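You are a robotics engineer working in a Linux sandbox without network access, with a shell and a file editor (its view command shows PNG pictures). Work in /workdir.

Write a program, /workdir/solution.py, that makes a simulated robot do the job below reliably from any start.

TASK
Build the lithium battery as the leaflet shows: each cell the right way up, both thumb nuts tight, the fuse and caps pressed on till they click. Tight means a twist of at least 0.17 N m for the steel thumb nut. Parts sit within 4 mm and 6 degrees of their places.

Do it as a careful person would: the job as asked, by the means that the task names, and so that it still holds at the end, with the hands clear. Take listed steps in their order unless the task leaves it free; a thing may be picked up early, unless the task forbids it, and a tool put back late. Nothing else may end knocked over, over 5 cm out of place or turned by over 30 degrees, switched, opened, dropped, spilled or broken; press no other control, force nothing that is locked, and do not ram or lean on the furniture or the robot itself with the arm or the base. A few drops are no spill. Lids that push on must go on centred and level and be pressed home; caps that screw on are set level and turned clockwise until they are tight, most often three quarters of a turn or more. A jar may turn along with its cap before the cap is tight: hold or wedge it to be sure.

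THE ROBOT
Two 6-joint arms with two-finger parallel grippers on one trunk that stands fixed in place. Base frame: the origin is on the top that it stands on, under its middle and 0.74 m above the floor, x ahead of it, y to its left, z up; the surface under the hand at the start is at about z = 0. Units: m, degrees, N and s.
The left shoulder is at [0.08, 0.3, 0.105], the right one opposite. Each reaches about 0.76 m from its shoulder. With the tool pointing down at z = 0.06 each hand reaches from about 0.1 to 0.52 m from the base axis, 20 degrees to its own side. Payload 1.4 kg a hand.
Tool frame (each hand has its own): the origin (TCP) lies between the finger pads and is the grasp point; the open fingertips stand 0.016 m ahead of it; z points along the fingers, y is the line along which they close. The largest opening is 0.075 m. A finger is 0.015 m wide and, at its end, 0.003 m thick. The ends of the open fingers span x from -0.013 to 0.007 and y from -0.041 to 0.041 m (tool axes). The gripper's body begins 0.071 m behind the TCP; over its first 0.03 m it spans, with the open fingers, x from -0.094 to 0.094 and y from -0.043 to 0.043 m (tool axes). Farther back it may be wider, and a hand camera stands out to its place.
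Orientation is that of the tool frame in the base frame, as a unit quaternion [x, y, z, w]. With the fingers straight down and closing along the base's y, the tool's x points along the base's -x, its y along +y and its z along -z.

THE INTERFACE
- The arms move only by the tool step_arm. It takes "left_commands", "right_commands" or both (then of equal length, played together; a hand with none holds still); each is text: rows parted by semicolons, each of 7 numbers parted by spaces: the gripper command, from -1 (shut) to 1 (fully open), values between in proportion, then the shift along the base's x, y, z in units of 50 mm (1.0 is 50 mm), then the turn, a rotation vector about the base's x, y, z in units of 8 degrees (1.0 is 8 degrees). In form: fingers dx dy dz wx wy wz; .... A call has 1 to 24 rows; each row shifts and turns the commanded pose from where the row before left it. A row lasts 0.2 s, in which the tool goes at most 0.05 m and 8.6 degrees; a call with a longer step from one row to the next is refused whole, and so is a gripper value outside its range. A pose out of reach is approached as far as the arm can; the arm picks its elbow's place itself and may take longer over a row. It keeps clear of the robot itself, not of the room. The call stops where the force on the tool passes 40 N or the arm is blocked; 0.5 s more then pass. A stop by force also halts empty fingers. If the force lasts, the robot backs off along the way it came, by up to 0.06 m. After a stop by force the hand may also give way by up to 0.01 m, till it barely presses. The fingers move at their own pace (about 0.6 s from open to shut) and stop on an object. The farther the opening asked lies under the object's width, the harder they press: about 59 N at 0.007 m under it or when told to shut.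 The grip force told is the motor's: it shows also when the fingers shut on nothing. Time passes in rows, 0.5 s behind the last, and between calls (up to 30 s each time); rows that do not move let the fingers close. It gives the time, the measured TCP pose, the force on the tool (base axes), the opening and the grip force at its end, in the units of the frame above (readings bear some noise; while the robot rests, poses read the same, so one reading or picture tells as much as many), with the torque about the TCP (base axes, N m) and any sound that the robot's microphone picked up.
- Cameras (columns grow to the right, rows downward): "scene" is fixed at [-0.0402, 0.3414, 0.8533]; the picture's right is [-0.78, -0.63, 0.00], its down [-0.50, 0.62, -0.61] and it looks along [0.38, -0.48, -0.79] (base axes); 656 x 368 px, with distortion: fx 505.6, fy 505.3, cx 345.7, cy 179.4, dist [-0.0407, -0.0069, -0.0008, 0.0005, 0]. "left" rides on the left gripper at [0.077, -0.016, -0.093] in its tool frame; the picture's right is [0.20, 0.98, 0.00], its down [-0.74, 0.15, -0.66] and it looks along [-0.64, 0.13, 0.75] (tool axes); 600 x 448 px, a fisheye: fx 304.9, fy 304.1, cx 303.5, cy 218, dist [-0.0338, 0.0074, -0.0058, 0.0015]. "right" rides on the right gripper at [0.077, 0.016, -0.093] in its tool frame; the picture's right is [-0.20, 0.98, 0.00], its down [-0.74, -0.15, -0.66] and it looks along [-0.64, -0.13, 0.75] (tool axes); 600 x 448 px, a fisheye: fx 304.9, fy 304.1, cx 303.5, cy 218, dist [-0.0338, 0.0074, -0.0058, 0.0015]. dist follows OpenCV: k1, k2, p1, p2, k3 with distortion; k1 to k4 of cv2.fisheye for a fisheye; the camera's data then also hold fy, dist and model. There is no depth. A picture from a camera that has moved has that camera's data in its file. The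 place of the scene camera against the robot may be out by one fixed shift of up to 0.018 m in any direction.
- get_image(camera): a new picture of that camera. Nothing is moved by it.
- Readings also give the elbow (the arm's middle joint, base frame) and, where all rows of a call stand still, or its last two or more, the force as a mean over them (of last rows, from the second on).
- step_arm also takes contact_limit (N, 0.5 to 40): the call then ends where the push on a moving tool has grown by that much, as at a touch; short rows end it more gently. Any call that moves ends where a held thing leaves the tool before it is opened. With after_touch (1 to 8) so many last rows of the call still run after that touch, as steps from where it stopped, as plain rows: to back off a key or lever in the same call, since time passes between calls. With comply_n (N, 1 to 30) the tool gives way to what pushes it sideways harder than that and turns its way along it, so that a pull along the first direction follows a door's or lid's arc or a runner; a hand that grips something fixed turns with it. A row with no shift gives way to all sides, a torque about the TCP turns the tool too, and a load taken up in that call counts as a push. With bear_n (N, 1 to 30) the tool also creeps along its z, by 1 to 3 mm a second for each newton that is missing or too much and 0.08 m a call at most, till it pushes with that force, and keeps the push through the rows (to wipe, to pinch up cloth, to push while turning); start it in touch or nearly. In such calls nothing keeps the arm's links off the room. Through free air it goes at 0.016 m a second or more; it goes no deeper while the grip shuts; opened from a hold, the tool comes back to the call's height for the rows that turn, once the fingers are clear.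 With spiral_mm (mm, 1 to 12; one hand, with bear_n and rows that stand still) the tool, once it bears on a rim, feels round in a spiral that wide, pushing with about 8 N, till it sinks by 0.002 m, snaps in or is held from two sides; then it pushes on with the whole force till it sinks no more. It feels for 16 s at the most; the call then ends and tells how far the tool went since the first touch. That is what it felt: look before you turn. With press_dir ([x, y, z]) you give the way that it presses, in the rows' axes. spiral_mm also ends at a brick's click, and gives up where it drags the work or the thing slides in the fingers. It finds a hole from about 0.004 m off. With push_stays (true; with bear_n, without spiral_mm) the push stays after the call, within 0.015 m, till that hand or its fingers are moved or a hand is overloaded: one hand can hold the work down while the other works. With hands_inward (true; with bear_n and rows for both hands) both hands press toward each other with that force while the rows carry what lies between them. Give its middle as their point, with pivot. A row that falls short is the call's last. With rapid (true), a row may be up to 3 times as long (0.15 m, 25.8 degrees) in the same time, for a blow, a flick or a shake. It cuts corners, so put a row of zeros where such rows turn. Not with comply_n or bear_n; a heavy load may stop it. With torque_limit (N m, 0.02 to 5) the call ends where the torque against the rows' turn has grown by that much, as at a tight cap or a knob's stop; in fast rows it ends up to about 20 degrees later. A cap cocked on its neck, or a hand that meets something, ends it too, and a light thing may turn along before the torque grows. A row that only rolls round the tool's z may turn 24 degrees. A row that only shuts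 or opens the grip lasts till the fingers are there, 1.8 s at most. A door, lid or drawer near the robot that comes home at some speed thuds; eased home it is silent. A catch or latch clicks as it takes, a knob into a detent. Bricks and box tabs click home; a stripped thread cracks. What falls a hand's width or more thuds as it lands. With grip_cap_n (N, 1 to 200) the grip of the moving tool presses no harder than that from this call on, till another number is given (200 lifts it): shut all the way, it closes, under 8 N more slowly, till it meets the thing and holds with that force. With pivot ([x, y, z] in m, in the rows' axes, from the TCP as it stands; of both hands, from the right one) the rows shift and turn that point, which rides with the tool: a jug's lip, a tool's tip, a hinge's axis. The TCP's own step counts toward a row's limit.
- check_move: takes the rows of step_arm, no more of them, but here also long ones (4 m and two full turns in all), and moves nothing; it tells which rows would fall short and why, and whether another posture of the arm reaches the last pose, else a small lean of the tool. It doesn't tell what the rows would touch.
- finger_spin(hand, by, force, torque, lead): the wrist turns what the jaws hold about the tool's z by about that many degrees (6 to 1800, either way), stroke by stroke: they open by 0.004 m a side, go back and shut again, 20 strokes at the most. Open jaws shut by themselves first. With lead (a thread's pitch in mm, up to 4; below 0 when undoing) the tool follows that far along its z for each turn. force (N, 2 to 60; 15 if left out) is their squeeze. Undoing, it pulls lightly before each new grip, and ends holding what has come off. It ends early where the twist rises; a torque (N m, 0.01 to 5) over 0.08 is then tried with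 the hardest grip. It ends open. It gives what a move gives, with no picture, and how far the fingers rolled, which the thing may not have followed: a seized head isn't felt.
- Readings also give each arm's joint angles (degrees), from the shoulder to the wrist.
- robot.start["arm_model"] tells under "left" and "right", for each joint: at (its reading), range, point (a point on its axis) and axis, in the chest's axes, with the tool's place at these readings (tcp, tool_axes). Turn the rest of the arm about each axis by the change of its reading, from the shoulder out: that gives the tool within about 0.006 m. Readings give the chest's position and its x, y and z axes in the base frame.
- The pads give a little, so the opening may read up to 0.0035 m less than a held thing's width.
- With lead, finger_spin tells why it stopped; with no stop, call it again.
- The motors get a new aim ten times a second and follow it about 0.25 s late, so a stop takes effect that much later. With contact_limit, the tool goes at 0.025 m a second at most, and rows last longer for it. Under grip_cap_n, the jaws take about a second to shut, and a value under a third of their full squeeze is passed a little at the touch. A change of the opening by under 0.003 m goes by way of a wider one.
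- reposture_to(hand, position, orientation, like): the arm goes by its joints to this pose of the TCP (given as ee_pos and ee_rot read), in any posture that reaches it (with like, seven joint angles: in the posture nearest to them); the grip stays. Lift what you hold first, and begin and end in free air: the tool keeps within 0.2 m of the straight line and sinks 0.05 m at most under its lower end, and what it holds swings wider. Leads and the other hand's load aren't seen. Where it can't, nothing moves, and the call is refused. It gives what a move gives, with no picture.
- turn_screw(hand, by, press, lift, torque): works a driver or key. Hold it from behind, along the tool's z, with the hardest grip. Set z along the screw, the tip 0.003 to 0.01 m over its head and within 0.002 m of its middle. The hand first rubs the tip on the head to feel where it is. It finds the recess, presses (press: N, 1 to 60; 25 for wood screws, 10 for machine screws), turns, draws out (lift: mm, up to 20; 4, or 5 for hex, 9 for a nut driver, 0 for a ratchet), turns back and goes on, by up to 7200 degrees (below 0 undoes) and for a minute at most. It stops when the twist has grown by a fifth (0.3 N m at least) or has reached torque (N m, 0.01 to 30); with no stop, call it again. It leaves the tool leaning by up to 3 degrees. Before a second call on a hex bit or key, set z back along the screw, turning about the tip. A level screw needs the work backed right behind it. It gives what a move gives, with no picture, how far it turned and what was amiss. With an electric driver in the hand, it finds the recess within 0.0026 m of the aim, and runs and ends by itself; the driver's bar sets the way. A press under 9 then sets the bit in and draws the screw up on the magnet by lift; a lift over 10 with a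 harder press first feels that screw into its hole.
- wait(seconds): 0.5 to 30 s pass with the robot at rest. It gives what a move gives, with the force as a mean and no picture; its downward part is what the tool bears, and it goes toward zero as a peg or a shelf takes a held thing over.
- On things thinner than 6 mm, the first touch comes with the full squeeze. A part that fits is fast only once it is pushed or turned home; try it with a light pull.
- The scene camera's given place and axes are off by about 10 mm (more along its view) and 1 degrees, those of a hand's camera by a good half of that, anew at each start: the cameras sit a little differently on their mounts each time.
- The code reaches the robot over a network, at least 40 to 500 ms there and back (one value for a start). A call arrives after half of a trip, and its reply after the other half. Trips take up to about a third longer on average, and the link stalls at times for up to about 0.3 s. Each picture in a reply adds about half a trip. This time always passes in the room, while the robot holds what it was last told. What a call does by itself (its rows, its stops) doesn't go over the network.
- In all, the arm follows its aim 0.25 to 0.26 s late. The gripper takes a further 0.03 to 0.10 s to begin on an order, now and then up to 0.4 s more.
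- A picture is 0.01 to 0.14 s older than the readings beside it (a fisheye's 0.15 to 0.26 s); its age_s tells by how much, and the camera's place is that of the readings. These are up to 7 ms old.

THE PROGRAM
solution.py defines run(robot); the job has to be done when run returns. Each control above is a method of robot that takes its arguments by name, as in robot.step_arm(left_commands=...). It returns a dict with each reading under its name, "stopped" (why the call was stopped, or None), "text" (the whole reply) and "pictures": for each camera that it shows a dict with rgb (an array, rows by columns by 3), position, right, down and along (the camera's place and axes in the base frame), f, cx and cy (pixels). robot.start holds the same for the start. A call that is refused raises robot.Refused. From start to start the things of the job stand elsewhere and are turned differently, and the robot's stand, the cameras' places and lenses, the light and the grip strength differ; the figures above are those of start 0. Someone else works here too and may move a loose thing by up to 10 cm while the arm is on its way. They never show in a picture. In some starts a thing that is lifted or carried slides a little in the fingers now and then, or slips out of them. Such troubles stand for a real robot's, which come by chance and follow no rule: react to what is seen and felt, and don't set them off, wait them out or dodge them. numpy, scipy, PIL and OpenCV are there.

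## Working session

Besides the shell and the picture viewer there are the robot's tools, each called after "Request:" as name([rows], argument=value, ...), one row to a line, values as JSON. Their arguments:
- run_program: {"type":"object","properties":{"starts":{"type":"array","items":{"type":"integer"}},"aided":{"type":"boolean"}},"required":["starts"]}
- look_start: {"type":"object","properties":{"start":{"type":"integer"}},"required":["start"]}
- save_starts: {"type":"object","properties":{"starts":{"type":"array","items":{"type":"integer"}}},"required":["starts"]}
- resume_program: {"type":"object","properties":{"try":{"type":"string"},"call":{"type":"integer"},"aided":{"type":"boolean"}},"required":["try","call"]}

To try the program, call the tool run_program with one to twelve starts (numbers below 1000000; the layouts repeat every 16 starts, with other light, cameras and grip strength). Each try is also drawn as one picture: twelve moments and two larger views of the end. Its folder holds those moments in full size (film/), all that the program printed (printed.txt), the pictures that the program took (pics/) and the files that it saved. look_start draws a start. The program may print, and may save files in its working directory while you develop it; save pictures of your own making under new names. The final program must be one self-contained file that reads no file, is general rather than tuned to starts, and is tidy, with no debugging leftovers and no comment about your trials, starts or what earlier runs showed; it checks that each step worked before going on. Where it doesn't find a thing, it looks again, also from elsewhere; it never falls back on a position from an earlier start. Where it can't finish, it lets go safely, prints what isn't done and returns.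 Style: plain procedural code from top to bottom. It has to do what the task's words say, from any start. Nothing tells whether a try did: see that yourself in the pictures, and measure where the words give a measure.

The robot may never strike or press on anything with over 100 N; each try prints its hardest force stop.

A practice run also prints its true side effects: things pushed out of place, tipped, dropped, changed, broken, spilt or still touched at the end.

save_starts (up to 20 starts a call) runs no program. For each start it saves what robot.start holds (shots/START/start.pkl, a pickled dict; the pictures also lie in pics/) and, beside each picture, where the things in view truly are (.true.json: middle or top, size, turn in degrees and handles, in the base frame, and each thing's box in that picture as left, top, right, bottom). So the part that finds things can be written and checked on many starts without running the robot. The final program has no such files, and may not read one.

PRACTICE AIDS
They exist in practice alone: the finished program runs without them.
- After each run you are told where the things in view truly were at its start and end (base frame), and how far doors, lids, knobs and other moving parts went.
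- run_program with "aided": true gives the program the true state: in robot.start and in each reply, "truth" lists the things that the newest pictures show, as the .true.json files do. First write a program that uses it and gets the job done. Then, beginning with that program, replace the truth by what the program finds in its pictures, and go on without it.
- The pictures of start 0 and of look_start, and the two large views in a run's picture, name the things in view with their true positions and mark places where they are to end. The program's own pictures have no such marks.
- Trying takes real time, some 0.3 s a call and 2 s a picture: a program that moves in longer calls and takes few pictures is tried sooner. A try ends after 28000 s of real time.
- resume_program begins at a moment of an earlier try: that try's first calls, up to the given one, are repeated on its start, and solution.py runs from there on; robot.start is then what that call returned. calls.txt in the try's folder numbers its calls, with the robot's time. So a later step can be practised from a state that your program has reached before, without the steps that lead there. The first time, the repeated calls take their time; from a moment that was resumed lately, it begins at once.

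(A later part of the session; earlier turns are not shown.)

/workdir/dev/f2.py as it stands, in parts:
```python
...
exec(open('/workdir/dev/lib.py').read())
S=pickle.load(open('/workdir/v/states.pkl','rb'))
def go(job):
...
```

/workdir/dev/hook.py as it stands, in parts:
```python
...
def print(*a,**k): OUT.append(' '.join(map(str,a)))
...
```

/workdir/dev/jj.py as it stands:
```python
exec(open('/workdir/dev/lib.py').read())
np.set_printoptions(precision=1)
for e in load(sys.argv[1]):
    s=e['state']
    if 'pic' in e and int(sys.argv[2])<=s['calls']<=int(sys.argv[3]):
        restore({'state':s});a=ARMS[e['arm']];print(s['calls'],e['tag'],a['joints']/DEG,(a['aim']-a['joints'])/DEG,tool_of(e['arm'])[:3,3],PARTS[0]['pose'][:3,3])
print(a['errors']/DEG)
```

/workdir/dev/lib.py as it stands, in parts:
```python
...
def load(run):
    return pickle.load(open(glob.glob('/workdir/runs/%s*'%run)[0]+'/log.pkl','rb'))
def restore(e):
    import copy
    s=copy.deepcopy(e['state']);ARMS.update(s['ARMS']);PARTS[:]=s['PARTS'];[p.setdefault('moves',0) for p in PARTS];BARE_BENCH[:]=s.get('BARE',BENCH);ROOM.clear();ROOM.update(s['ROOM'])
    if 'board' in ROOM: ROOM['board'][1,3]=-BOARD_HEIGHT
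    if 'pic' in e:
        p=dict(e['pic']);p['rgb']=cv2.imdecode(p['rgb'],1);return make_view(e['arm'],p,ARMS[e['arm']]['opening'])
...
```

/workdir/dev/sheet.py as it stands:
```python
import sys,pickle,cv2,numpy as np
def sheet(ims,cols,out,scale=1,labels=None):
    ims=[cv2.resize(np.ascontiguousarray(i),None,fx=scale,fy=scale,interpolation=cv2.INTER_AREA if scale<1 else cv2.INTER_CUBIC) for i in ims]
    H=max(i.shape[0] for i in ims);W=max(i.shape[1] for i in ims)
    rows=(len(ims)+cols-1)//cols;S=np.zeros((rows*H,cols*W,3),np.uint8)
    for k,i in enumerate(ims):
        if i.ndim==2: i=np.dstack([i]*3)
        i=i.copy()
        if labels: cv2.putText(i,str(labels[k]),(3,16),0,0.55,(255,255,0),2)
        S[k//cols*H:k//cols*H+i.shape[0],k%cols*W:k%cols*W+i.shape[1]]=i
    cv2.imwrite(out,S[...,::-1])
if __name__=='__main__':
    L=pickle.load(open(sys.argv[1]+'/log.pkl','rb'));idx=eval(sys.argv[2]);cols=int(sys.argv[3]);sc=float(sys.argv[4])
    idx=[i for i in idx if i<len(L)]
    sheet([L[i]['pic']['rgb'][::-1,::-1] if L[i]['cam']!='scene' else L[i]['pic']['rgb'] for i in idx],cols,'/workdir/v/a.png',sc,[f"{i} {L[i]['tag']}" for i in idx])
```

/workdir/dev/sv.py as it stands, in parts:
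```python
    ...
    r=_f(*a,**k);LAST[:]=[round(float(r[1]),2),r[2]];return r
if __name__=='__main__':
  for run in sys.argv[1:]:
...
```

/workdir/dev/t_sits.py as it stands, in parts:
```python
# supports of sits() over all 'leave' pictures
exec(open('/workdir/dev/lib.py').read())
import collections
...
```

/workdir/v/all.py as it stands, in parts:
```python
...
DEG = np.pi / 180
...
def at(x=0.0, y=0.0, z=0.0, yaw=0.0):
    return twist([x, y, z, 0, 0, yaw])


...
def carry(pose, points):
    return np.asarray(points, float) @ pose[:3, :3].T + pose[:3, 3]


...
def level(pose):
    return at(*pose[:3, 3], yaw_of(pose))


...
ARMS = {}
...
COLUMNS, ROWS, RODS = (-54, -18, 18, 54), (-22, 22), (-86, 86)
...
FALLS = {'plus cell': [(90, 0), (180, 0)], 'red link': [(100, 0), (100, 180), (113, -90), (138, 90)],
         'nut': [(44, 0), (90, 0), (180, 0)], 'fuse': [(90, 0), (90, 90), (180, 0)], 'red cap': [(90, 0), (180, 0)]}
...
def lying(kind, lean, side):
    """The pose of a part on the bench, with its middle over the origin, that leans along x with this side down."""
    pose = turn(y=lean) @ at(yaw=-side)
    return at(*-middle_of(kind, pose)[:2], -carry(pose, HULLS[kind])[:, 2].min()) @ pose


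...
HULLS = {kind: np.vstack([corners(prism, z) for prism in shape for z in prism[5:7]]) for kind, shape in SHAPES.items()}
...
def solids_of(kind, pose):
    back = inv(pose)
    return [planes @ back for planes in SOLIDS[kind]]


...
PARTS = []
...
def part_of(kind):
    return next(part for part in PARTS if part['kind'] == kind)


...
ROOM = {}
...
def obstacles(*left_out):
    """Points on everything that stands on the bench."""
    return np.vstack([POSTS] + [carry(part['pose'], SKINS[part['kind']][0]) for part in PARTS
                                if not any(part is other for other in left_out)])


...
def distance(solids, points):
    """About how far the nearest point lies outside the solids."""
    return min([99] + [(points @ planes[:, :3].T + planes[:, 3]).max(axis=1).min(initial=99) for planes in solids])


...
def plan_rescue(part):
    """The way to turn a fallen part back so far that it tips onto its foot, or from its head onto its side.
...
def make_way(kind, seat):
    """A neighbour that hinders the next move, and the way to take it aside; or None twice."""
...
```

View /workdir/v/a.png

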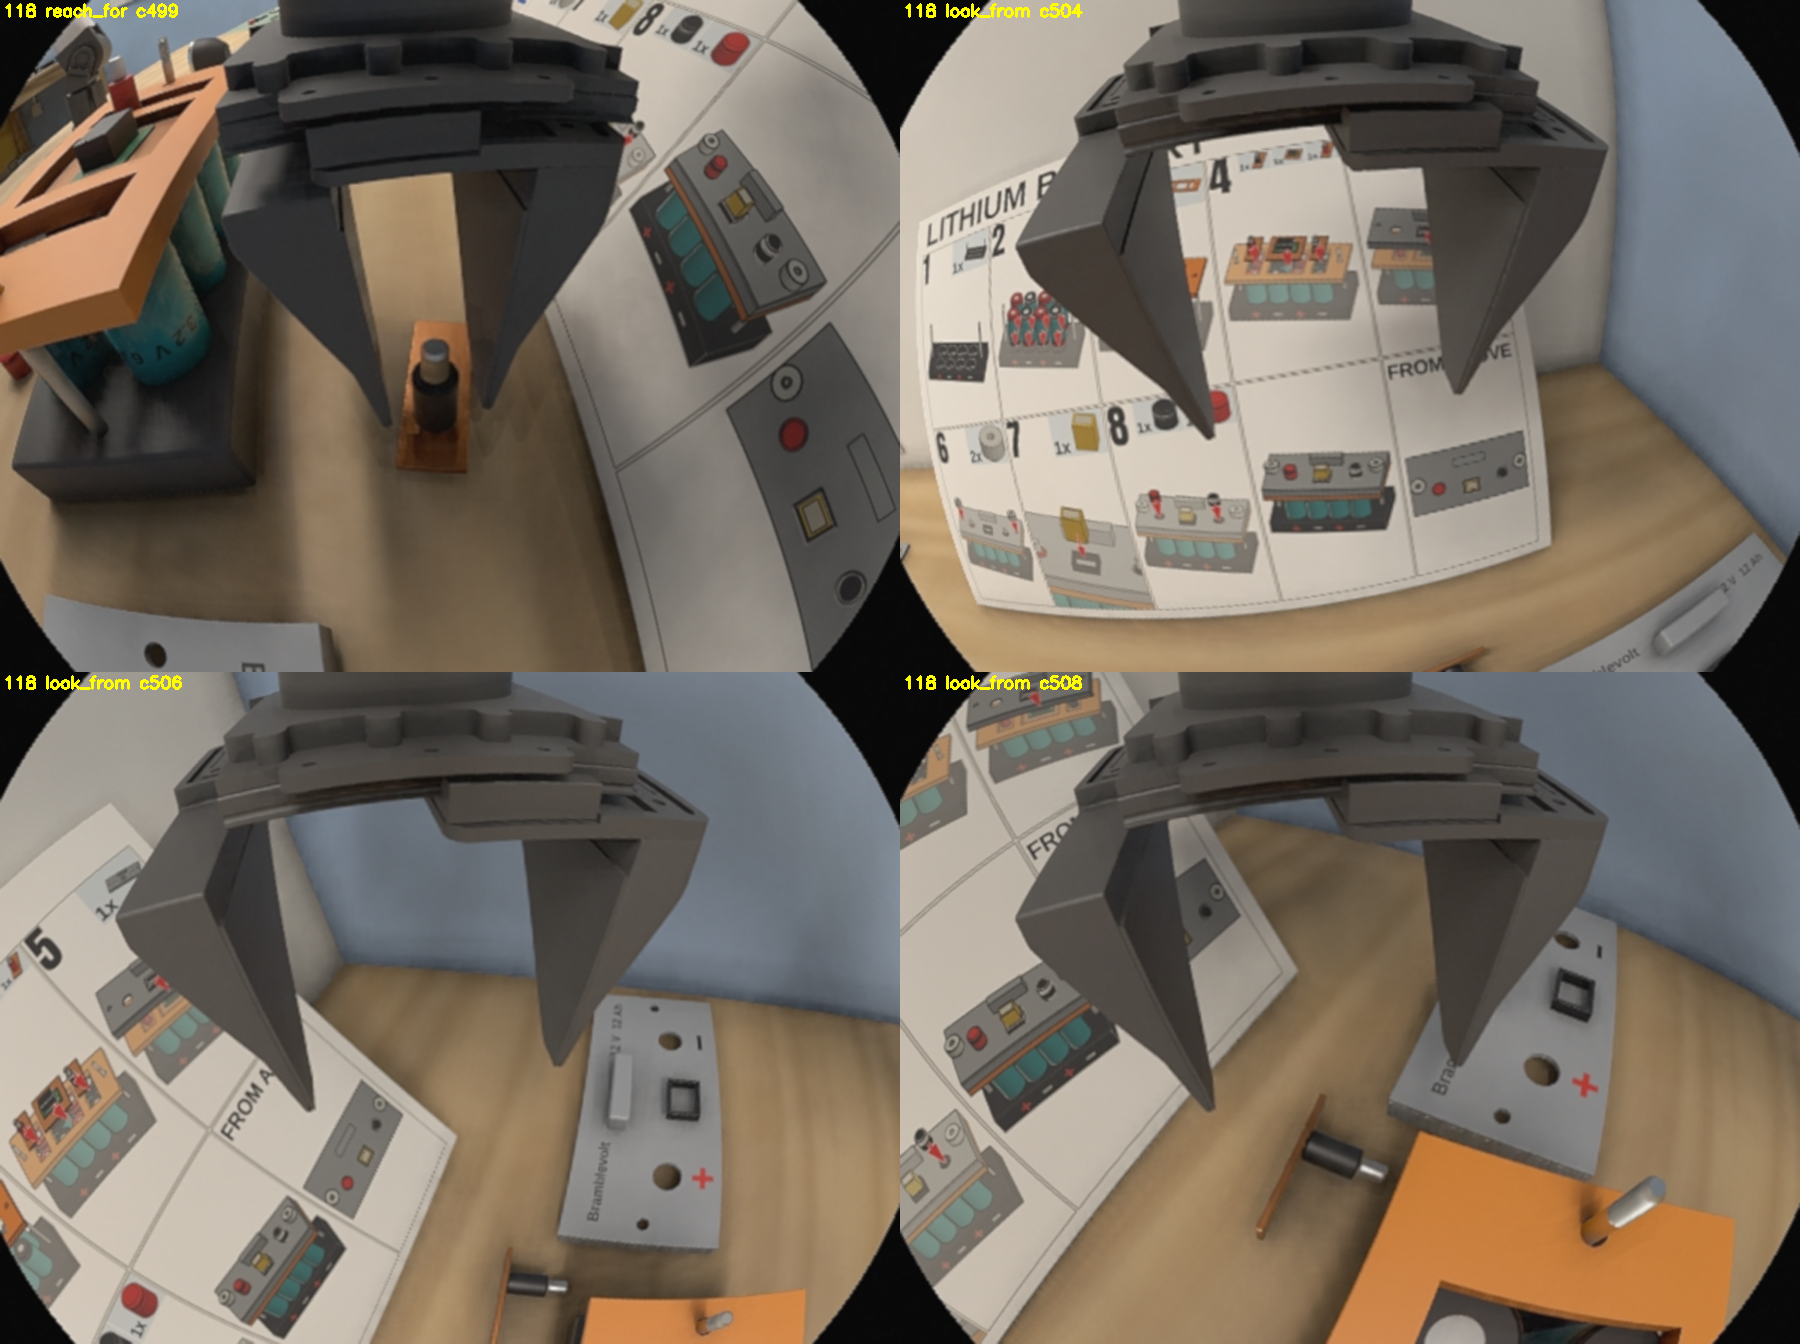

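```bash
cd /workdir; export OMP_NUM_THREADS=1; python3 dev/pl6.py 047_start118:508:"black link" 6; python3 dev/pl6.py 047_start118:508:"black link" 13; R=047 python3 dev/map.py 118:508
```

```text
[ 479.85 -241.58   10.88    6.68  -98.05    5.82] [ 0.99 -0.   -0.14] {'wall': array([[  0.  ,   1.  ,   0.  , 508.49]]), 'board': array([[  0.  ,  -1.  ,   0.  , 239.51],
       [  0.  ,   0.  ,   1.  , -80.  ]])}
Counter({('left', np.False_, np.False_, False): 110, ('right', np.False_, np.False_, False): 82, ('right', np.True_, np.False_, False): 28})
('right', np.float64(39.7), np.float64(-8.6), inf, array([ 0.23,  0.03, -0.97]), array([-0.96, -0.13, -0.23]), array([ 8., 30., 89., 44., -2., -7.]))
('right', np.float64(31.9), np.float64(-8.6), inf, array([ 0.14,  0.02, -0.99]), array([-0.98, -0.13, -0.14]), array([ 8., 35., 81., 52., -2., -7.]))
('left', np.float64(-7.3), np.float64(-8.1), inf, array([ 0.06,  0.01, -1.  ]), array([-0.99, -0.14, -0.06]), array([-49.,  77.,  13.,  89.,  -7., -59.]))
('left', np.float64(-7.3), np.float64(-8.6), inf, array([ 0.14,  0.02, -0.99]), array([-0.98, -0.13, -0.14]), array([-51.,  76.,  13.,  87., -11., -61.]))
('left', np.float64(-7.3), np.float64(-8.6), inf, array([ 0.23,  0.03, -0.97]), array([-0.96, -0.13, -0.23]), array([-53.,  76.,  13.,  85., -16., -62.]))
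('left', np.float64(-7.3), np.float64(-9.5), inf, array([-0.03, -0.  , -1.  ]), array([ 0.99,  0.14, -0.03]), array([-54.,  76.,  13.,  92.,  -3., 116.]))
('left', np.float64(-7.3), np.float64(-10.0), inf, array([-0.03, -0.  , -1.  ]), array([ 0.99,  0.14, -0.03]), array([-54.,  76.,  13.,  92.,  -3., 116.]))
('left', np.float64(-7.3), np.float64(-11.7), inf, array([ 0.31,  0.04, -0.95]), array([-0.94, -0.13, -0.31]), array([-54.,  76.,  13.,  83., -20., -63.]))
[('holder', np.float64(-26.2)), ('frame', np.float64(-26.3)), ('cover', np.float64(13.0)), ('plus cell', np.float64(96.8)), ('minus cell', np.float64(-8.2)), ('plus cell', np.float64(24.9)), ('minus cell', np.float64(60.9)), ('plus cell', np.float64(27.7)), ('plus cell', 99), ('minus cell', np.float64(63.7)), ('minus cell', np.float64(-10.4)), ('red link', 99), ('nut', 99), ('nut', 99), ('fuse', 99), ('red cap', np.float64(55.3)), ('black cap', 99), ('wide link', np.float64(32.3))] [np.float64(1.1), np.float64(0.1), np.float64(-7.7), np.float64(13.0), np.float64(14.4), np.float64(26.1), np.float64(-26.3), np.float64(0.1), np.float64(11.2)]
[ 479.85 -241.58   10.88    6.68  -98.05    5.82] [ 0.99 -0.   -0.14] {'wall': array([[  0.  ,   1.  ,   0.  , 508.49]]), 'board': array([[  0.  ,  -1.  ,   0.  , 239.51],
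       [  0.  ,   0.  ,   1.  , -80.  ]])}
Counter({('left', np.False_, np.False_, False): 110, ('right', np.False_, np.False_, False): 82, ('right', np.True_, np.False_, False): 28})
('right', np.float64(39.7), np.float64(-8.6), inf, array([ 0.23,  0.03, -0.97]), array([-0.96, -0.13, -0.23]), array([ 8., 30., 89., 44., -2., -7.]))
('right', np.float64(31.9), np.float64(-8.6), inf, array([ 0.14,  0.02, -0.99]), array([-0.98, -0.13, -0.14]), array([ 8., 35., 81., 52., -2., -7.]))
('left', np.float64(-7.3), np.float64(-8.1), inf, array([ 0.06,  0.01, -1.  ]), array([-0.99, -0.14, -0.06]), array([-49.,  77.,  13.,  89.,  -7., -59.]))
('left', np.float64(-7.3), np.float64(-8.6), inf, array([ 0.14,  0.02, -0.99]), array([-0.98, -0.13, -0.14]), array([-51.,  76.,  13.,  87., -11., -61.]))
('left', np.float64(-7.3), np.float64(-8.6), inf, array([ 0.23,  0.03, -0.97]), array([-0.96, -0.13, -0.23]), array([-53.,  76.,  13.,  85., -16., -62.]))
('left', np.float64(-7.3), np.float64(-10.0), inf, array([-0.03, -0.  , -1.  ]), array([ 0.99,  0.14, -0.03]), array([-54.,  76.,  13.,  92.,  -3., 116.]))
('left', np.float64(-7.3), np.float64(-10.0), inf, array([-0.03, -0.  , -1.  ]), array([ 0.99,  0.14, -0.03]), array([-54.,  76.,  13.,  92.,  -3., 116.]))
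('left', np.float64(-7.3), np.float64(-11.7), inf, array([ 0.31,  0.04, -0.95]), array([-0.94, -0.13, -0.31]), array([-54.,  76.,  13.,  83., -20., -63.]))
[('holder', np.float64(-26.2)), ('frame', np.float64(-26.3)), ('cover', np.float64(10.2)), ('plus cell', np.float64(96.8)), ('minus cell', np.float64(-8.2)), ('plus cell', np.float64(24.9)), ('minus cell', np.float64(60.9)), ('plus cell', np.float64(27.7)), ('plus cell', 99), ('minus cell', np.float64(63.7)), ('minus cell', np.float64(-10.4)), ('red link', 99), ('nut', 99), ('nut', 99), ('fuse', 99), ('red cap', np.float64(55.3)), ('black cap', 99), ('wide link', np.float64(32.3))] [np.float64(1.1), np.float64(-0.2), np.float64(-7.7), np.float64(10.2), np.float64(11.9), np.float64(29.6), np.float64(-26.3), np.float64(0.1), np.float64(11.2)]
```

View /workdir/v/a.png

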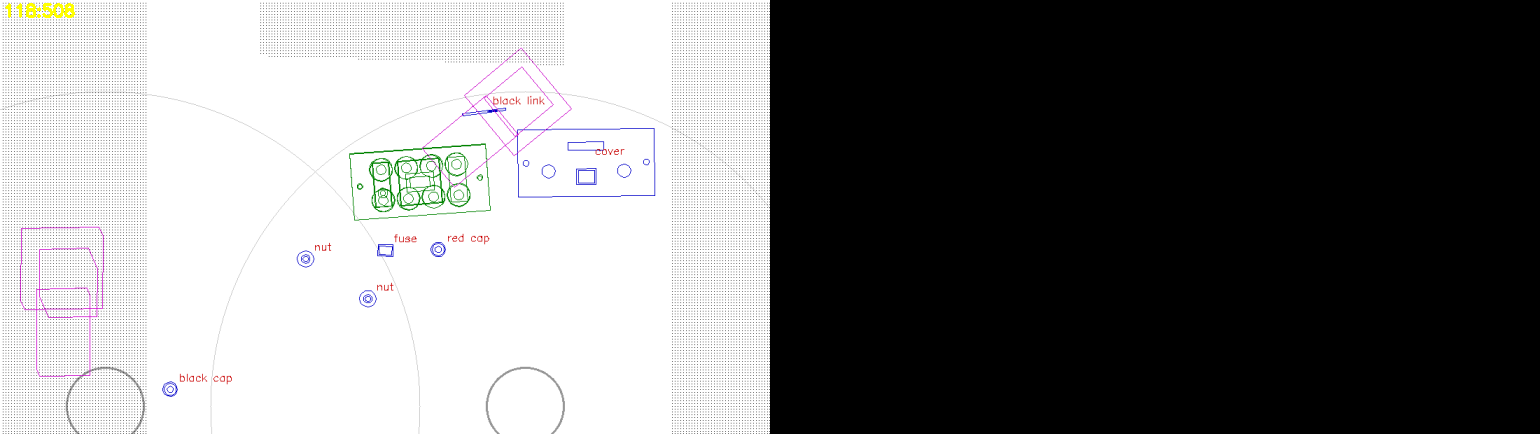

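```bash
cd /workdir; grep -n "STOP" runs/047_start*/out.txt | grep -v "left the tool\|has grown\|touch" | cut -c1-200; echo; n=$(grep -n "STOP" runs/047_start120/out.txt | grep -i "force\|40" | head -1 | cut -d: -f1); sed -n "$((n-25)),$((n+40))p" runs/047_start120/out.txt | cut -c1-200
```

```text
runs/047_start120/out.txt:1088:  STOP@918 stopped in row 1 (right hand): the force on the tool passed its limit at 40 N (the readings are from after the stop); the commanded pose is now the measured o

  TEXT@897 head pan, tilt: [-37.7, 51.0]
  STOP@898 stopped in row 12 (right hand): the held thing left the tool; the commanded pose is now the measured one
  TEXT@898 head pan, tilt: [-37.7, 51.0]
  pick False red cap right c1.13 tilt10 w0.0  @898
  forget red cap(243,-241 lean0) free_hand @898
  TEXT@899 head pan, tilt: [-37.7, 51.0]
  free_hand None @899
  TEXT@900 head pan, tilt: [-37.7, 51.0]
  TEXT@901 head pan, tilt: [-37.7, 51.0]
  adopt red cap(238,-309 lean90) @902
  TEXT@903 head pan, tilt: [-37.7, 51.0]
  adopt red cap(238,-307 lean90) @904
  search True @904
  plan_rescue red cap(238,-307 lean90) right c1.07 lean10 @904
  TEXT@905 head pan, tilt: [-37.7, 51.0]
  TEXT@906 head pan, tilt: [-37.7, 51.0]
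  TEXT@908 head pan, tilt: [-37.7, 51.0]
  TEXT@910 head pan, tilt: [-37.7, 51.0]
  TEXT@912 head pan, tilt: [-37.7, 51.0]
  TEXT@913 head pan, tilt: [-37.7, 51.0]
  TEXT@914 head pan, tilt: [-37.7, 51.0]
  TEXT@915 head pan, tilt: [-37.7, 51.0]
  TEXT@916 head pan, tilt: [-37.7, 51.0]
  TEXT@917 head pan, tilt: [-37.7, 51.0]
  reach_for True @917
  STOP@918 stopped in row 1 (right hand): the force on the tool passed its limit at 40 N (the readings are from after the stop); the commanded pose is now the measured one
  TEXT@918 head pan, tilt: [-37.7, 51.0]
  TEXT@919 head pan, tilt: [-37.7, 51.0]
  TEXT@920 head pan, tilt: [-37.7, 51.0]
  forget red cap(238,-313 lean90) pick @920
  pick False red cap right c1.07 tilt-55 w34.3  @920
  TEXT@921 head pan, tilt: [-37.7, 51.0]
  free_hand None @921
  TEXT@922 head pan, tilt: [-37.7, 51.0]
  TEXT@923 head pan, tilt: [-37.7, 51.0]
  adopt red cap(233,-304 lean0) @924
  TEXT@925 head pan, tilt: [-37.7, 51.0]
  adopt red cap(238,-311 lean90) @926
  search True @926
  plan_rescue red cap(238,-311 lean90) right c1.11 lean10 @926
  TEXT@927 head pan, tilt: [-37.7, 51.0]
  TEXT@928 head pan, tilt: [-37.7, 51.0]
  TEXT@930 head pan, tilt: [-37.7, 51.0]
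  TEXT@932 head pan, tilt: [-37.7, 51.0]
  TEXT@934 head pan, tilt: [-37.7, 51.0]
  TEXT@935 head pan, tilt: [-37.7, 51.0]
  reach_for True @935
  TEXT@936 head pan, tilt: [-37.7, 51.0]
  TEXT@937 head pan, tilt: [-37.7, 51.0]
  pick True red cap right c1.11 tilt-55 w19.9 [ 0.4 -0.1 -1.2  0.   0.1  0. ] @938
  TEXT@939 head pan, tilt: [-37.7, 51.0]
  TEXT@940 head pan, tilt: [-37.7, 51.0]
  TEXT@942 head pan, tilt: [-37.7, 51.0]
  TEXT@944 head pan, tilt: [-37.7, 51.0]
  TEXT@945 head pan, tilt: [-37.7, 51.0]
  TEXT@946 head pan, tilt: [-37.7, 51.0]
  TEXT@947 head pan, tilt: [-37.7, 51.0]
  TEXT@948 head pan, tilt: [-37.7, 51.0]
  forget red cap(239,0 lean10) set_down @948
  set_down True @948
  TEXT@949 head pan, tilt: [-37.7, 51.0]
  free_hand None @949
  TEXT@950 head pan, tilt: [-37.7, 51.0]
  adopt red cap(238,1 lean0) @951
  TEXT@952 head pan, tilt: [-37.7, 51.0]
  TEXT@953 head pan, tilt: [-37.7, 51.0]
```

```bash
cd /workdir; export OMP_NUM_THREADS=1; python3 dev/jj.py 047_start120 908 920 | cut -c1-230; grep -n "head pan" runs/047_start120/out.txt | head -2; cat src/6_motion.py; R=047 python3 dev/multi.py 3 0.6 120:907,909,911,929,931,933
```

```text
909 reach_for [ 45.8  -5.6 142.2  58.2  30.4 -59.3] [-0.2  0.4  0.4 -0.3 -0.3 -0.3] [ 234.1 -293.    49. ] [ 331.5 -237.8   -0.8]
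911 reach_for [ 44.6  -1.  145.8  50.1  29.9 -58.5] [-0.2  0.5  0.4 -0.3 -0.3  0.3] [ 232.1 -296.8   21.2] [ 331.5 -237.8   -0.8]
[ 0.1 -1.   1.   1.5  1.3 -1.6  0.4  0.1]
1:  TEXT@1 head pan, tilt: [-37.7, 51.0]
2:  TEXT@2 head pan, tilt: [-37.7, 51.0]

# ---------------------------------------------------------------- moving an arm
# Friction lets each joint trail its command by a play, to the side it last came from (its heading).
# A joint that is to turn back is therefore first commanded across its play.

PLAY = np.array([0.18, 0.45, 0.4, 0.3, 0.3, 0.28]) * DEG
AT_REST = 0.15 * DEG
SWING = np.array([0.35, 0.55, 0.5, 0.5, 0.5, 0.45]) * DEG
STIFFNESS = np.array([80, 80, 80, 10, 10, 10]) * 1000.0
TREMBLE = (1, -1, 1, -0.8, 0.6, -0.4, 0)
HEARD = []


def listen(reply):
    HEARD.extend(text for text in reply['text'].splitlines() if text.startswith('heard'))
    return reply


def note(reply):
    """Takes in the readings of a reply and its sounds."""
    listen(reply)
    for arm, state in ARMS.items():
        given = at(*np.multiply(reply[arm + '_ee_pos'], 1000))
        given[:3, :3] = Rotation.from_quat(reply[arm + '_ee_rot']).as_matrix()
        state.update(joints=inverse(arm, given), opening=1000 * reply[arm + '_gripper_width'])
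    return reply


def tool_of(arm):
    return tool_at(arm, ARMS[arm]['joints'])


def send(robot, arm, aims, touching=False, **options):
    """Commands the joints through a list of aims, with the fingers as they are told to be.

    In free air the last command is reckoned from the readings; in touch it is remembered.
    """
    state = ARMS[arm]
    poses = [forward(arm, joints) for joints in [state['aim'], *aims]]
    rows = []
    for before, after in zip(poses, poses[1:]):
        step = np.concatenate([(after - before)[:3, 3] / 50, untwist(after @ inv(before))[3:] / (8 * DEG)])
        count = int(max(norm(step[:3]) / 0.9, norm(step[3:]))) + 1
        rows += [' '.join(f'{value:.5f}' for value in [2 * state['told opening'] / OPEN - 1, *step / count])] * count
    for first in range(0, len(rows), 24):
        reply = note(robot.step_arm(**{arm + '_commands': ';'.join(rows[first:first + 24])}, **options))
        if reply['stopped']:
            state['heading'], touching = np.zeros(6), False
            break
    state['aim'] = aims[-1] if touching else state['joints'] + PLAY * state['heading']
    return reply


def follow(robot, arm, path, **options):
    """Moves through a list of joint readings in one go."""
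    state = ARMS[arm]
    last, aims = state['joints'], []
    for joints in path:
        moves = np.abs(joints - last) > AT_REST
        state['heading'] = np.where(moves, np.sign(joints - last), state['heading'])
        last = np.where(moves, joints, last)
        aims.append(joints + PLAY * state['heading'])
    return send(robot, arm, aims, **options)


def quiet_swing(arm, joints):
    """Directions in which all joints can swing together while the fingertips move least."""
    tip = forward(arm, joints) @ at(z=20)
    shifts = np.array([(forward(arm, joints + swing) @ at(z=20) - tip)[:3, 3] for swing in np.diag(SWING)])
    signs = np.array(list(itertools.product((1,), *[(1, -1)] * 5)))
    return signs[norm(signs @ shifts, axis=1).argmin()]


def nudge(robot, arm, goal, push=0, **options):
    """Makes a small move exactly: a dying tremble of all joints keeps them from sticking short of it."""
    state = ARMS[arm]
    joints = joints_for(arm, goal)
    if state['heading'].any() or state['swing'] is None:
        state['swing'] = SWING * quiet_swing(arm, joints)
    state['heading'] = np.zeros(6)
    return send(robot, arm, [joints + push + share * state['swing'] for share in TREMBLE], **options)


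def push_for(arm, point, force, torque=(0, 0, 0)):
    """How far beyond their places the soft joints are commanded to bear on a point with this force and torque."""
    joints = ARMS[arm]['joints']
    tool = tool_at(arm, joints)
    moves = [tool_at(arm, joints + 1e-4 * unit) @ inv(tool) for unit in np.eye(6)]
    work = np.array([(carry(moved, point) - point) @ force + untwist(moved)[3:] @ torque for moved in moves])
    return work / 1e-4 / STIFFNESS


def work_down(robot, arm, start, end, point, force, radius=0.0):
    """Lowers a held part with trembling joints and a growing push, circling so that it finds an opening close by.

    Where the arm is stiff it pushes harder, so that the part can follow the push for some millimetres.
    """
    swing = SWING * quiet_swing(arm, joints_for(arm, end))
    push, aims = push_for(arm, point, [0, 0, -force]), []
    give = push @ (push * STIFFNESS) / force
    push *= np.clip(7 / give, 1, 2.2)
    for index, tremble in enumerate([1, -1] * 10 + [0.8, -0.6, 0.4, 0]):
        size = radius * np.clip(min((index - 3) / 6, (21 - index) / 4), 0, 1)
        circle = at(size * np.cos(0.9 * index), size * np.sin(0.9 * index), 0, size * np.sin(1.5 * index) / 200)
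        pose = at(*point) @ circle @ at(*-point) @ start @ twist(untwist(inv(start) @ end) * min(1, index / 6))
        aims.append(joints_for(arm, pose) + push * min(1, index / 19) ** 2 + tremble * swing)
    ARMS[arm]['heading'] = np.zeros(6)
    return send(robot, arm, aims, touching=True)


def miss(pose, goal):
    """How far a pose is from its goal in mm; height and turn count less."""
    turned = untwist(inv(goal) @ pose)[3:]
    return norm(np.concatenate([(pose - goal)[:3, 3] * [1, 1, 0.5], 0.5 * turned / DEG]))


def settle(robot, arm, goal, tolerance=0.8):
    """Nudges the tool onto a pose close by, unless something holds it well off. Returns whether it got there."""
    for attempt in range(6):
        off = miss(tool_of(arm), goal)
        if off < tolerance or (attempt > 1 and off > 4):
            break
        nudge(robot, arm, goal)
    return miss(tool_of(arm), goal) < tolerance


def straight(start, goal, step=15):
    """Poses on the straight way from one pose to another, without the first."""
    change = untwist(inv(start) @ goal)
    count = int(max(norm(change[:3]) / step, norm(change[3:]) / (5 * DEG))) + 1
    return [start @ twist(change * (index + 1) / count) for index in range(count)]


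def slide(robot, arm, goal, step=15, **options):
    return follow(robot, arm, [joints_for(arm, pose) for pose in straight(tool_of(arm), goal, step)], **options)


def set_fingers(robot, arm, opening, **options):
    ARMS[arm]['told opening'] = opening
    return send(robot, arm, [ARMS[arm]['aim']] * 3, touching=True, **options)
```

View /workdir/v/a.png

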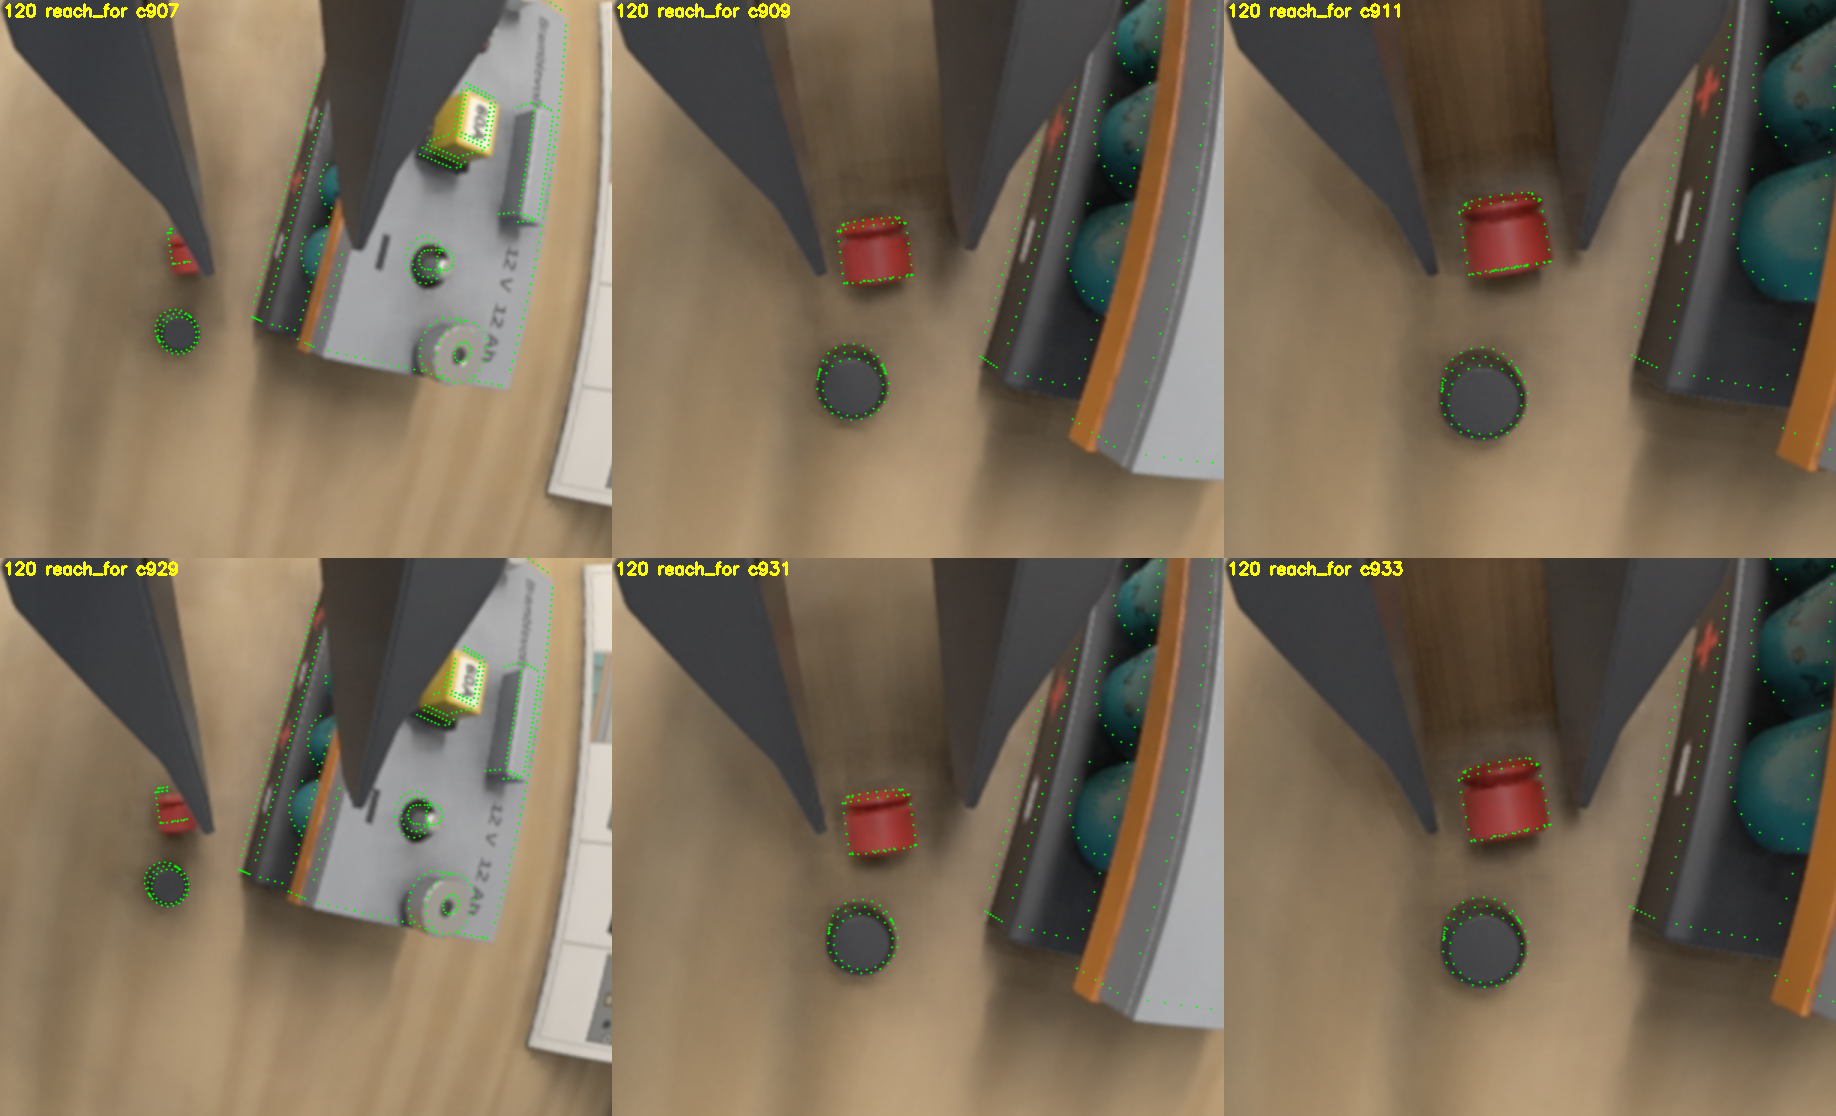

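```bash
cd /workdir; export OMP_NUM_THREADS=1; cat dev/hook.py | head -70; sed -n 905,920p runs/047_start120/calls.txt; ls runs/047_start120/film
```

```text
# ---- development hooks (not part of the final program)
import builtins
OUT=[]
def print(*a,**k): OUT.append(' '.join(map(str,a)))
import pickle,copy,time,base64,zlib,traceback
np.set_printoptions(suppress=True,linewidth=220,precision=1)
LIMIT=[1e9];TAIL=4;LOG=[];CALLS=[0];NP=[0];T0=time.time()
def show(M):
    v=untwist(M);return np.r_[v[:3],v[3:]/DEG]
class Wrap:
    def __init__(s,r): s.r=r;s.start=r.start;s.Refused=r.Refused
    def __getattr__(s,n):
        def f(**k):
            assert CALLS[0]<LIMIT[0],'dev limit'
            r=getattr(s.r,n)(**k);CALLS[0]+=1
            if n=='get_image': NP[0]+=1;s.pic=r['pictures'][k['camera']]
            else:
                s.last=r
                if r.get('stopped'): print('  STOP@%d'%CALLS[0],r['stopped'])
                for l in r['text'].split('\n'):
                    if not l.startswith(('t:','left','right','chest','stop')) and l.strip(): print('  TEXT@%d'%CALLS[0],l[:300])
            return r
        return f
def state(): return copy.deepcopy(dict(ARMS=ARMS,PARTS=PARTS,ROOM=ROOM,BARE=BARE_BENCH,FAILED=FAILED,calls=CALLS[0]))
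_look=look
def look(robot,arm):
    import sys
    v=_look(robot,arm);p=dict(robot.pic);p['rgb']=cv2.imencode('.png',p['rgb'])[1]
    LOG.append(dict(tag=sys._getframe(1).f_code.co_name,arm=arm,pic=p,state=state()));return v
def mark(tag):
    LOG.append(dict(tag=tag,state=state()));print('# %s call %d pic %d t %.0f cpu %.0f'%(tag,CALLS[0],sum('pic' in e for e in LOG),time.time()-T0,time.process_time()))
def run(robot):
    w=Wrap(robot)
    try:
        if 'STATE' in globals():
            s=pickle.loads(zlib.decompress(base64.b64decode(STATE)));ARMS.update(s['ARMS']);PARTS[:]=s['PARTS'];[p.setdefault('moves',0) for p in PARTS];ROOM.update(s['ROOM']);CALLS[0]=s['calls'];BARE_BENCH[:]=s.get('BARE',BENCH);FAILED[:]=s.get('FAILED',[])
            for a in ARMS.values(): a.setdefault('aim',a['joints']+PLAY*a['heading'])
        dev(w)
    except Exception: print(traceback.format_exc()[-1500:])
    open('out.txt','w').write('\n'.join(OUT)+'\n');builtins.print('\n'.join(l[:200] for l in OUT[-TAIL:]))
    pickle.dump(LOG,open('log.pkl','wb'))
905 2335.6 s step_arm
906 2337.8 s step_arm
907 2338.2 s get_image
908 2341.1 s step_arm
909 2341.4 s get_image
910 2343.2 s step_arm
911 2343.5 s get_image
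912 2346.0 s step_arm
913 2348.3 s step_arm
914 2350.6 s step_arm
915 2352.8 s step_arm
916 2355.1 s step_arm
917 2357.3 s step_arm
918 2358.4 s step_arm
919 2360.1 s step_arm
920 2361.5 s step_arm
00_0s.png
01_67s.png
02_143s.png
03_226s.png
04_357s.png
05_553s.png
06_919s.png
07_1139s.png
08_1428s.png
09_1759s.png
10_2170s.png
11_2617s.png
```

```bash
cd /workdir; for f in runs/04[4567]_start*/out.txt; do awk -v f=$(echo $f | cut -c6-18) '/ forget .*(free_hand|came_out)/{k=$0; n=3; printf "\n%s %s", f, $0; next} n>0 && /adopt|plan_rescue/{printf " |%s", $0; n--} /^# begin/{n=0}' $f; done | sed 's/  */ /g; s/@[0-9]*//g; s/adopt [a-z ]*//g; s/plan_rescue [a-z ]*([^)]*)/PR/g; s/free_hand//; s/forget//' | cut -c1-170; echo; grep -L "battery is built" runs/04[4567]_start*/out.txt
```

```text
045_start100/  red link(520,222 lean0)   | (525,240 lean100)  | (525,240 lean100)  | PR None 
045_start90/o  plus cell(400,56 lean0)   | (400,58 lean0)  | (399,58 lean0) 
045_start90/o  plus cell(259,55 lean0)   | (275,62 lean90)  | (271,63 lean91)  | PR left c0.91 lean0 
045_start90/o  plus cell(276,62 lean82)   | (253,15 lean90)  | (251,14 lean91)  | PR right c2.08 lean91 
045_start93/o  minus cell(448,162 lean9)   | (453,95 lean90)  | (455,92 lean90)  | PR left c0.95 lean90 
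045_start93/o  minus cell(185,47 lean90)   | (176,17 lean90)  | (175,15 lean90)  | PR right c1.02 lean0 
045_start93/o  minus cell(174,17 lean90)   | (156,-17 lean90)  | (154,-18 lean90)  | PR right c1.09 lean0 
045_start93/o  frame(322,-329 lean0)   | (314,-328 lean0) 
045_start94/o  plus cell(331,193 lean0)   | (331,192 lean0)  | (330,190 lean1) 
045_start94/o  frame(134,20 lean0)   | (141,20 lean0) 
045_start95/o  plus cell(256,-157 lean0)   | (267,-130 lean89)  | (267,-130 lean90)  | PR right c1.06 lean10 
046_start102/  minus cell(429,113 lean10)   | (232,-40 lean89)  | (229,-40 lean89)  | PR right c2.20 lean0 
046_start102/  fuse(302,-135 lean0)   | (156,-79 lean90)  | (154,-79 lean90) 
046_start102/  fuse(187,2 lean2)   | (208,113 lean90)  | (204,113 lean90)  | PR left c1.59 lean0 
046_start107/  minus cell(215,21 lean0)   | (239,19 lean90)  | (235,18 lean90)  | PR right c1.14 lean90 
046_start108/  plus cell(421,-20 lean0)   | (426,-19 lean0)  | (424,-20 lean0) 
046_start108/  minus cell(348,-36 lean0)   | (348,-34 lean0)  | (344,-34 lean0) 
046_start108/  frame(189,-479 lean0)   | (189,-477 lean0) 
046_start111/  minus cell(264,-22 lean0)   | (264,-17 lean1)  | (262,-17 lean0) 
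046_start111/  minus cell(334,-163 lean0)   | (350,-163 lean90)  | (350,-162 lean89)  | PR right c2.19 lean9 
046_start111/  plus cell(343,-102 lean0)   | (336,-99 lean0)  | (334,-99 lean0) 
046_start111/  nut(233,-249 lean0)   | (230,-247 lean0)  | (229,-247 lean0) 
047_start116/  minus cell(296,209 lean9)   | (185,-4 lean90)  | (183,-7 lean90)  | PR right c2.82 lean0 
047_start116/  minus cell(185,-7 lean90)   | (173,-8 lean91)  | (171,-10 lean90)  | PR right c0.99 lean10 
047_start116/  wide link(480,142 lean0)   | (481,147 lean0) 
047_start117/  minus cell(370,37 lean15)   | (365,-105 lean0)  | (363,-105 lean0) 
047_start118/  wide link(447,21 lean0)   | (448,31 lean0) 
047_start118/  black link(496,-212 lean0)   | (480,-242 lean98)  | (479,-240 lean101)  | PR None 
047_start120/  minus cell(395,-90 lean0)   | (401,-91 lean0)  | (399,-91 lean0) 
047_start120/  minus cell(400,-93 lean0)   | (402,-96 lean0)  | (399,-94 lean0) 
047_start120/  nut(207,-146 lean0)   | (206,-147 lean44)  | (212,-132 lean44)  | (205,-147 lean44) 
047_start120/  red cap(243,-241 lean0)   | (238,-309 lean90)  | (238,-307 lean90)  | PR right c1.07 lean10 
047_start121/  minus cell(174,-94 lean0)   | (176,-98 lean0)  | (174,-96 lean0) 
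047_start121/  black cap(345,-390 lean0) came_out  | PR None 

runs/044_start0/out.txt
runs/044_start1/out.txt
runs/044_start9/out.txt
runs/045_start100/out.txt
runs/045_start93/out.txt
runs/045_start96/out.txt
runs/046_start102/out.txt
runs/047_start118/out.txt
runs/047_start121/out.txt
```

```bash
cd /workdir; export OMP_NUM_THREADS=1; cat dev/sub.py; cat > dev/f3.py <<'E'
# planning of rescues after a slip at the lift: seed n kinds...
exec(open('/workdir/dev/lib.py').read())
S=pickle.load(open('/workdir/v/states.pkl','rb'))
def setup(job):
    k,kind,lean,side,dx,dy,dyaw=job
    restore({'state':S[k]})
    for a in ARMS.values(): a['held']=None
    order=['plus cell','minus cell','frame','wide link','red link','black link','cover','nut','fuse','red cap','black cap']
    H=part_of('holder')['pose']
    p=part_of(kind)
    if 'cell' not in kind:
        cells=[q for q in PARTS if 'cell' in q['kind']]
        for q,(x,y) in zip(cells,itertools.product(COLUMNS,ROWS)): q.update(pose=H@at(x,y,6),seat=at(x,y,6))
        seats={'frame':at(z=76),'wide link':at(z=76),'red link':at(-54,0,76),'black link':at(54,0,76),'cover':at(z=85),'fuse':at(0,-20,99.7),'red cap':at(-54,-12,100.8)}
        for kk in order[2:order.index(kind)]:
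            if kk=='nut':
                for q,x in zip([q for q in PARTS if q['kind']=='nut'],RODS): q.update(pose=H@at(x,0,99.7),seat=at(x,0,99.7))
            else: part_of(kk).update(pose=H@seats[kk],seat=seats[kk])
    p['pose']=at(dx,dy)@level(p['pose'])@at(yaw=(dyaw+side)*DEG)@at(14 if 'link' in kind else 0)@lying(kind,lean*DEG,side*DEG)
    if distance(solids_of(kind,p['pose']),obstacles(p))<0.5 or distance(ROOM.values(),carry(p['pose'],HULLS[kind]))<0: return None
    return p
def go(job):
    p=setup(job)
    if p is None: return
    t=time.time();w=plan_rescue(p);how=''
    if not w:
        seat={'red link':at(-54),'black link':at(54)}.get(p['kind'],at())
        q,w=make_way(p['kind'],seat);how=q and 'aside '+q['kind']
    print(job,p['pose'][:2,3].round(),'->',w and '%s c%.2f lean %.0f w%.0f %s'%(w['arm'],w['cost'],np.arccos(np.clip(w['end'][2,2],-1,1))/DEG,w['width'],how),'t%.0f'%(time.time()-t),flush=True)
if __name__=='__main__':
    from multiprocessing import Pool
    rng=np.random.default_rng(int(sys.argv[1]));J=[]
    for kind in sys.argv[3:]:
      for k in range(16):
        for _ in range(int(sys.argv[2])):
            lean,side=FALLS[kind][rng.integers(2 if 'link' in kind or kind in('fuse','nut') else 1)]
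            J.append((k,kind,lean,side,*[int(v) for v in rng.normal(0,12 if 'link' in kind else 30,2)],int(rng.normal(0,15) if 'link' in kind else rng.integers(360))))
    Pool(2).map(go,J,1)
E
time python3 dev/f3.py 1 2 "red link" "black link" > v/f3_old.txt 2>&1; grep -c . v/f3_old.txt; grep None v/f3_old.txt
```

```text
def sub(p,*pairs):
    p='/workdir/'+p;s=open(p).read()
    for a,b in pairs:
        assert s.count(a)==1,(p,s.count(a),a)
        s=s.replace(a,b)
    open(p,'w').write(s)
def cut(p,a,b,new):
    p='/workdir/'+p;s=open(p).read();i=s.index(a);j=s.index(b,i+1) if b else len(s)
    open(p,'w').write(s[:i]+new+s[j:])
64
(0, 'red link', 100, 180, 10, 5, -8) [483. 217.] -> None t63
(6, 'red link', 100, 180, -11, -1, 1) [556. 118.] -> None t62
(7, 'red link', 100, 0, 3, -9, 10) [517.  70.] -> None t75
(8, 'red link', 100, 180, 0, -14, -4) [ 132. -219.] -> None t57
(0, 'black link', 100, 180, 10, 0, 0) [519.  24.] -> None t60
(2, 'black link', 100, 0, 7, -10, -7) [ 459. -388.] -> None t48
(2, 'black link', 100, 0, -4, 6, -6) [ 448. -372.] -> None t51
(5, 'black link', 100, 180, 3, -13, 12) [ 471. -334.] -> None t51
(6, 'black link', 100, 180, 19, -14, 2) [ 516. -214.] -> None t44
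(6, 'black link', 100, 0, -25, 0, 13) [ 471. -200.] -> None t47
(9, 'black link', 100, 180, 15, 5, 2) [ 388. -485.] -> None t52
(11, 'black link', 100, 180, -32, 0, -24) [ 474. -308.] -> None t65
real	8m5.048s
user	15m7.429s
sys	0m53.801s
```

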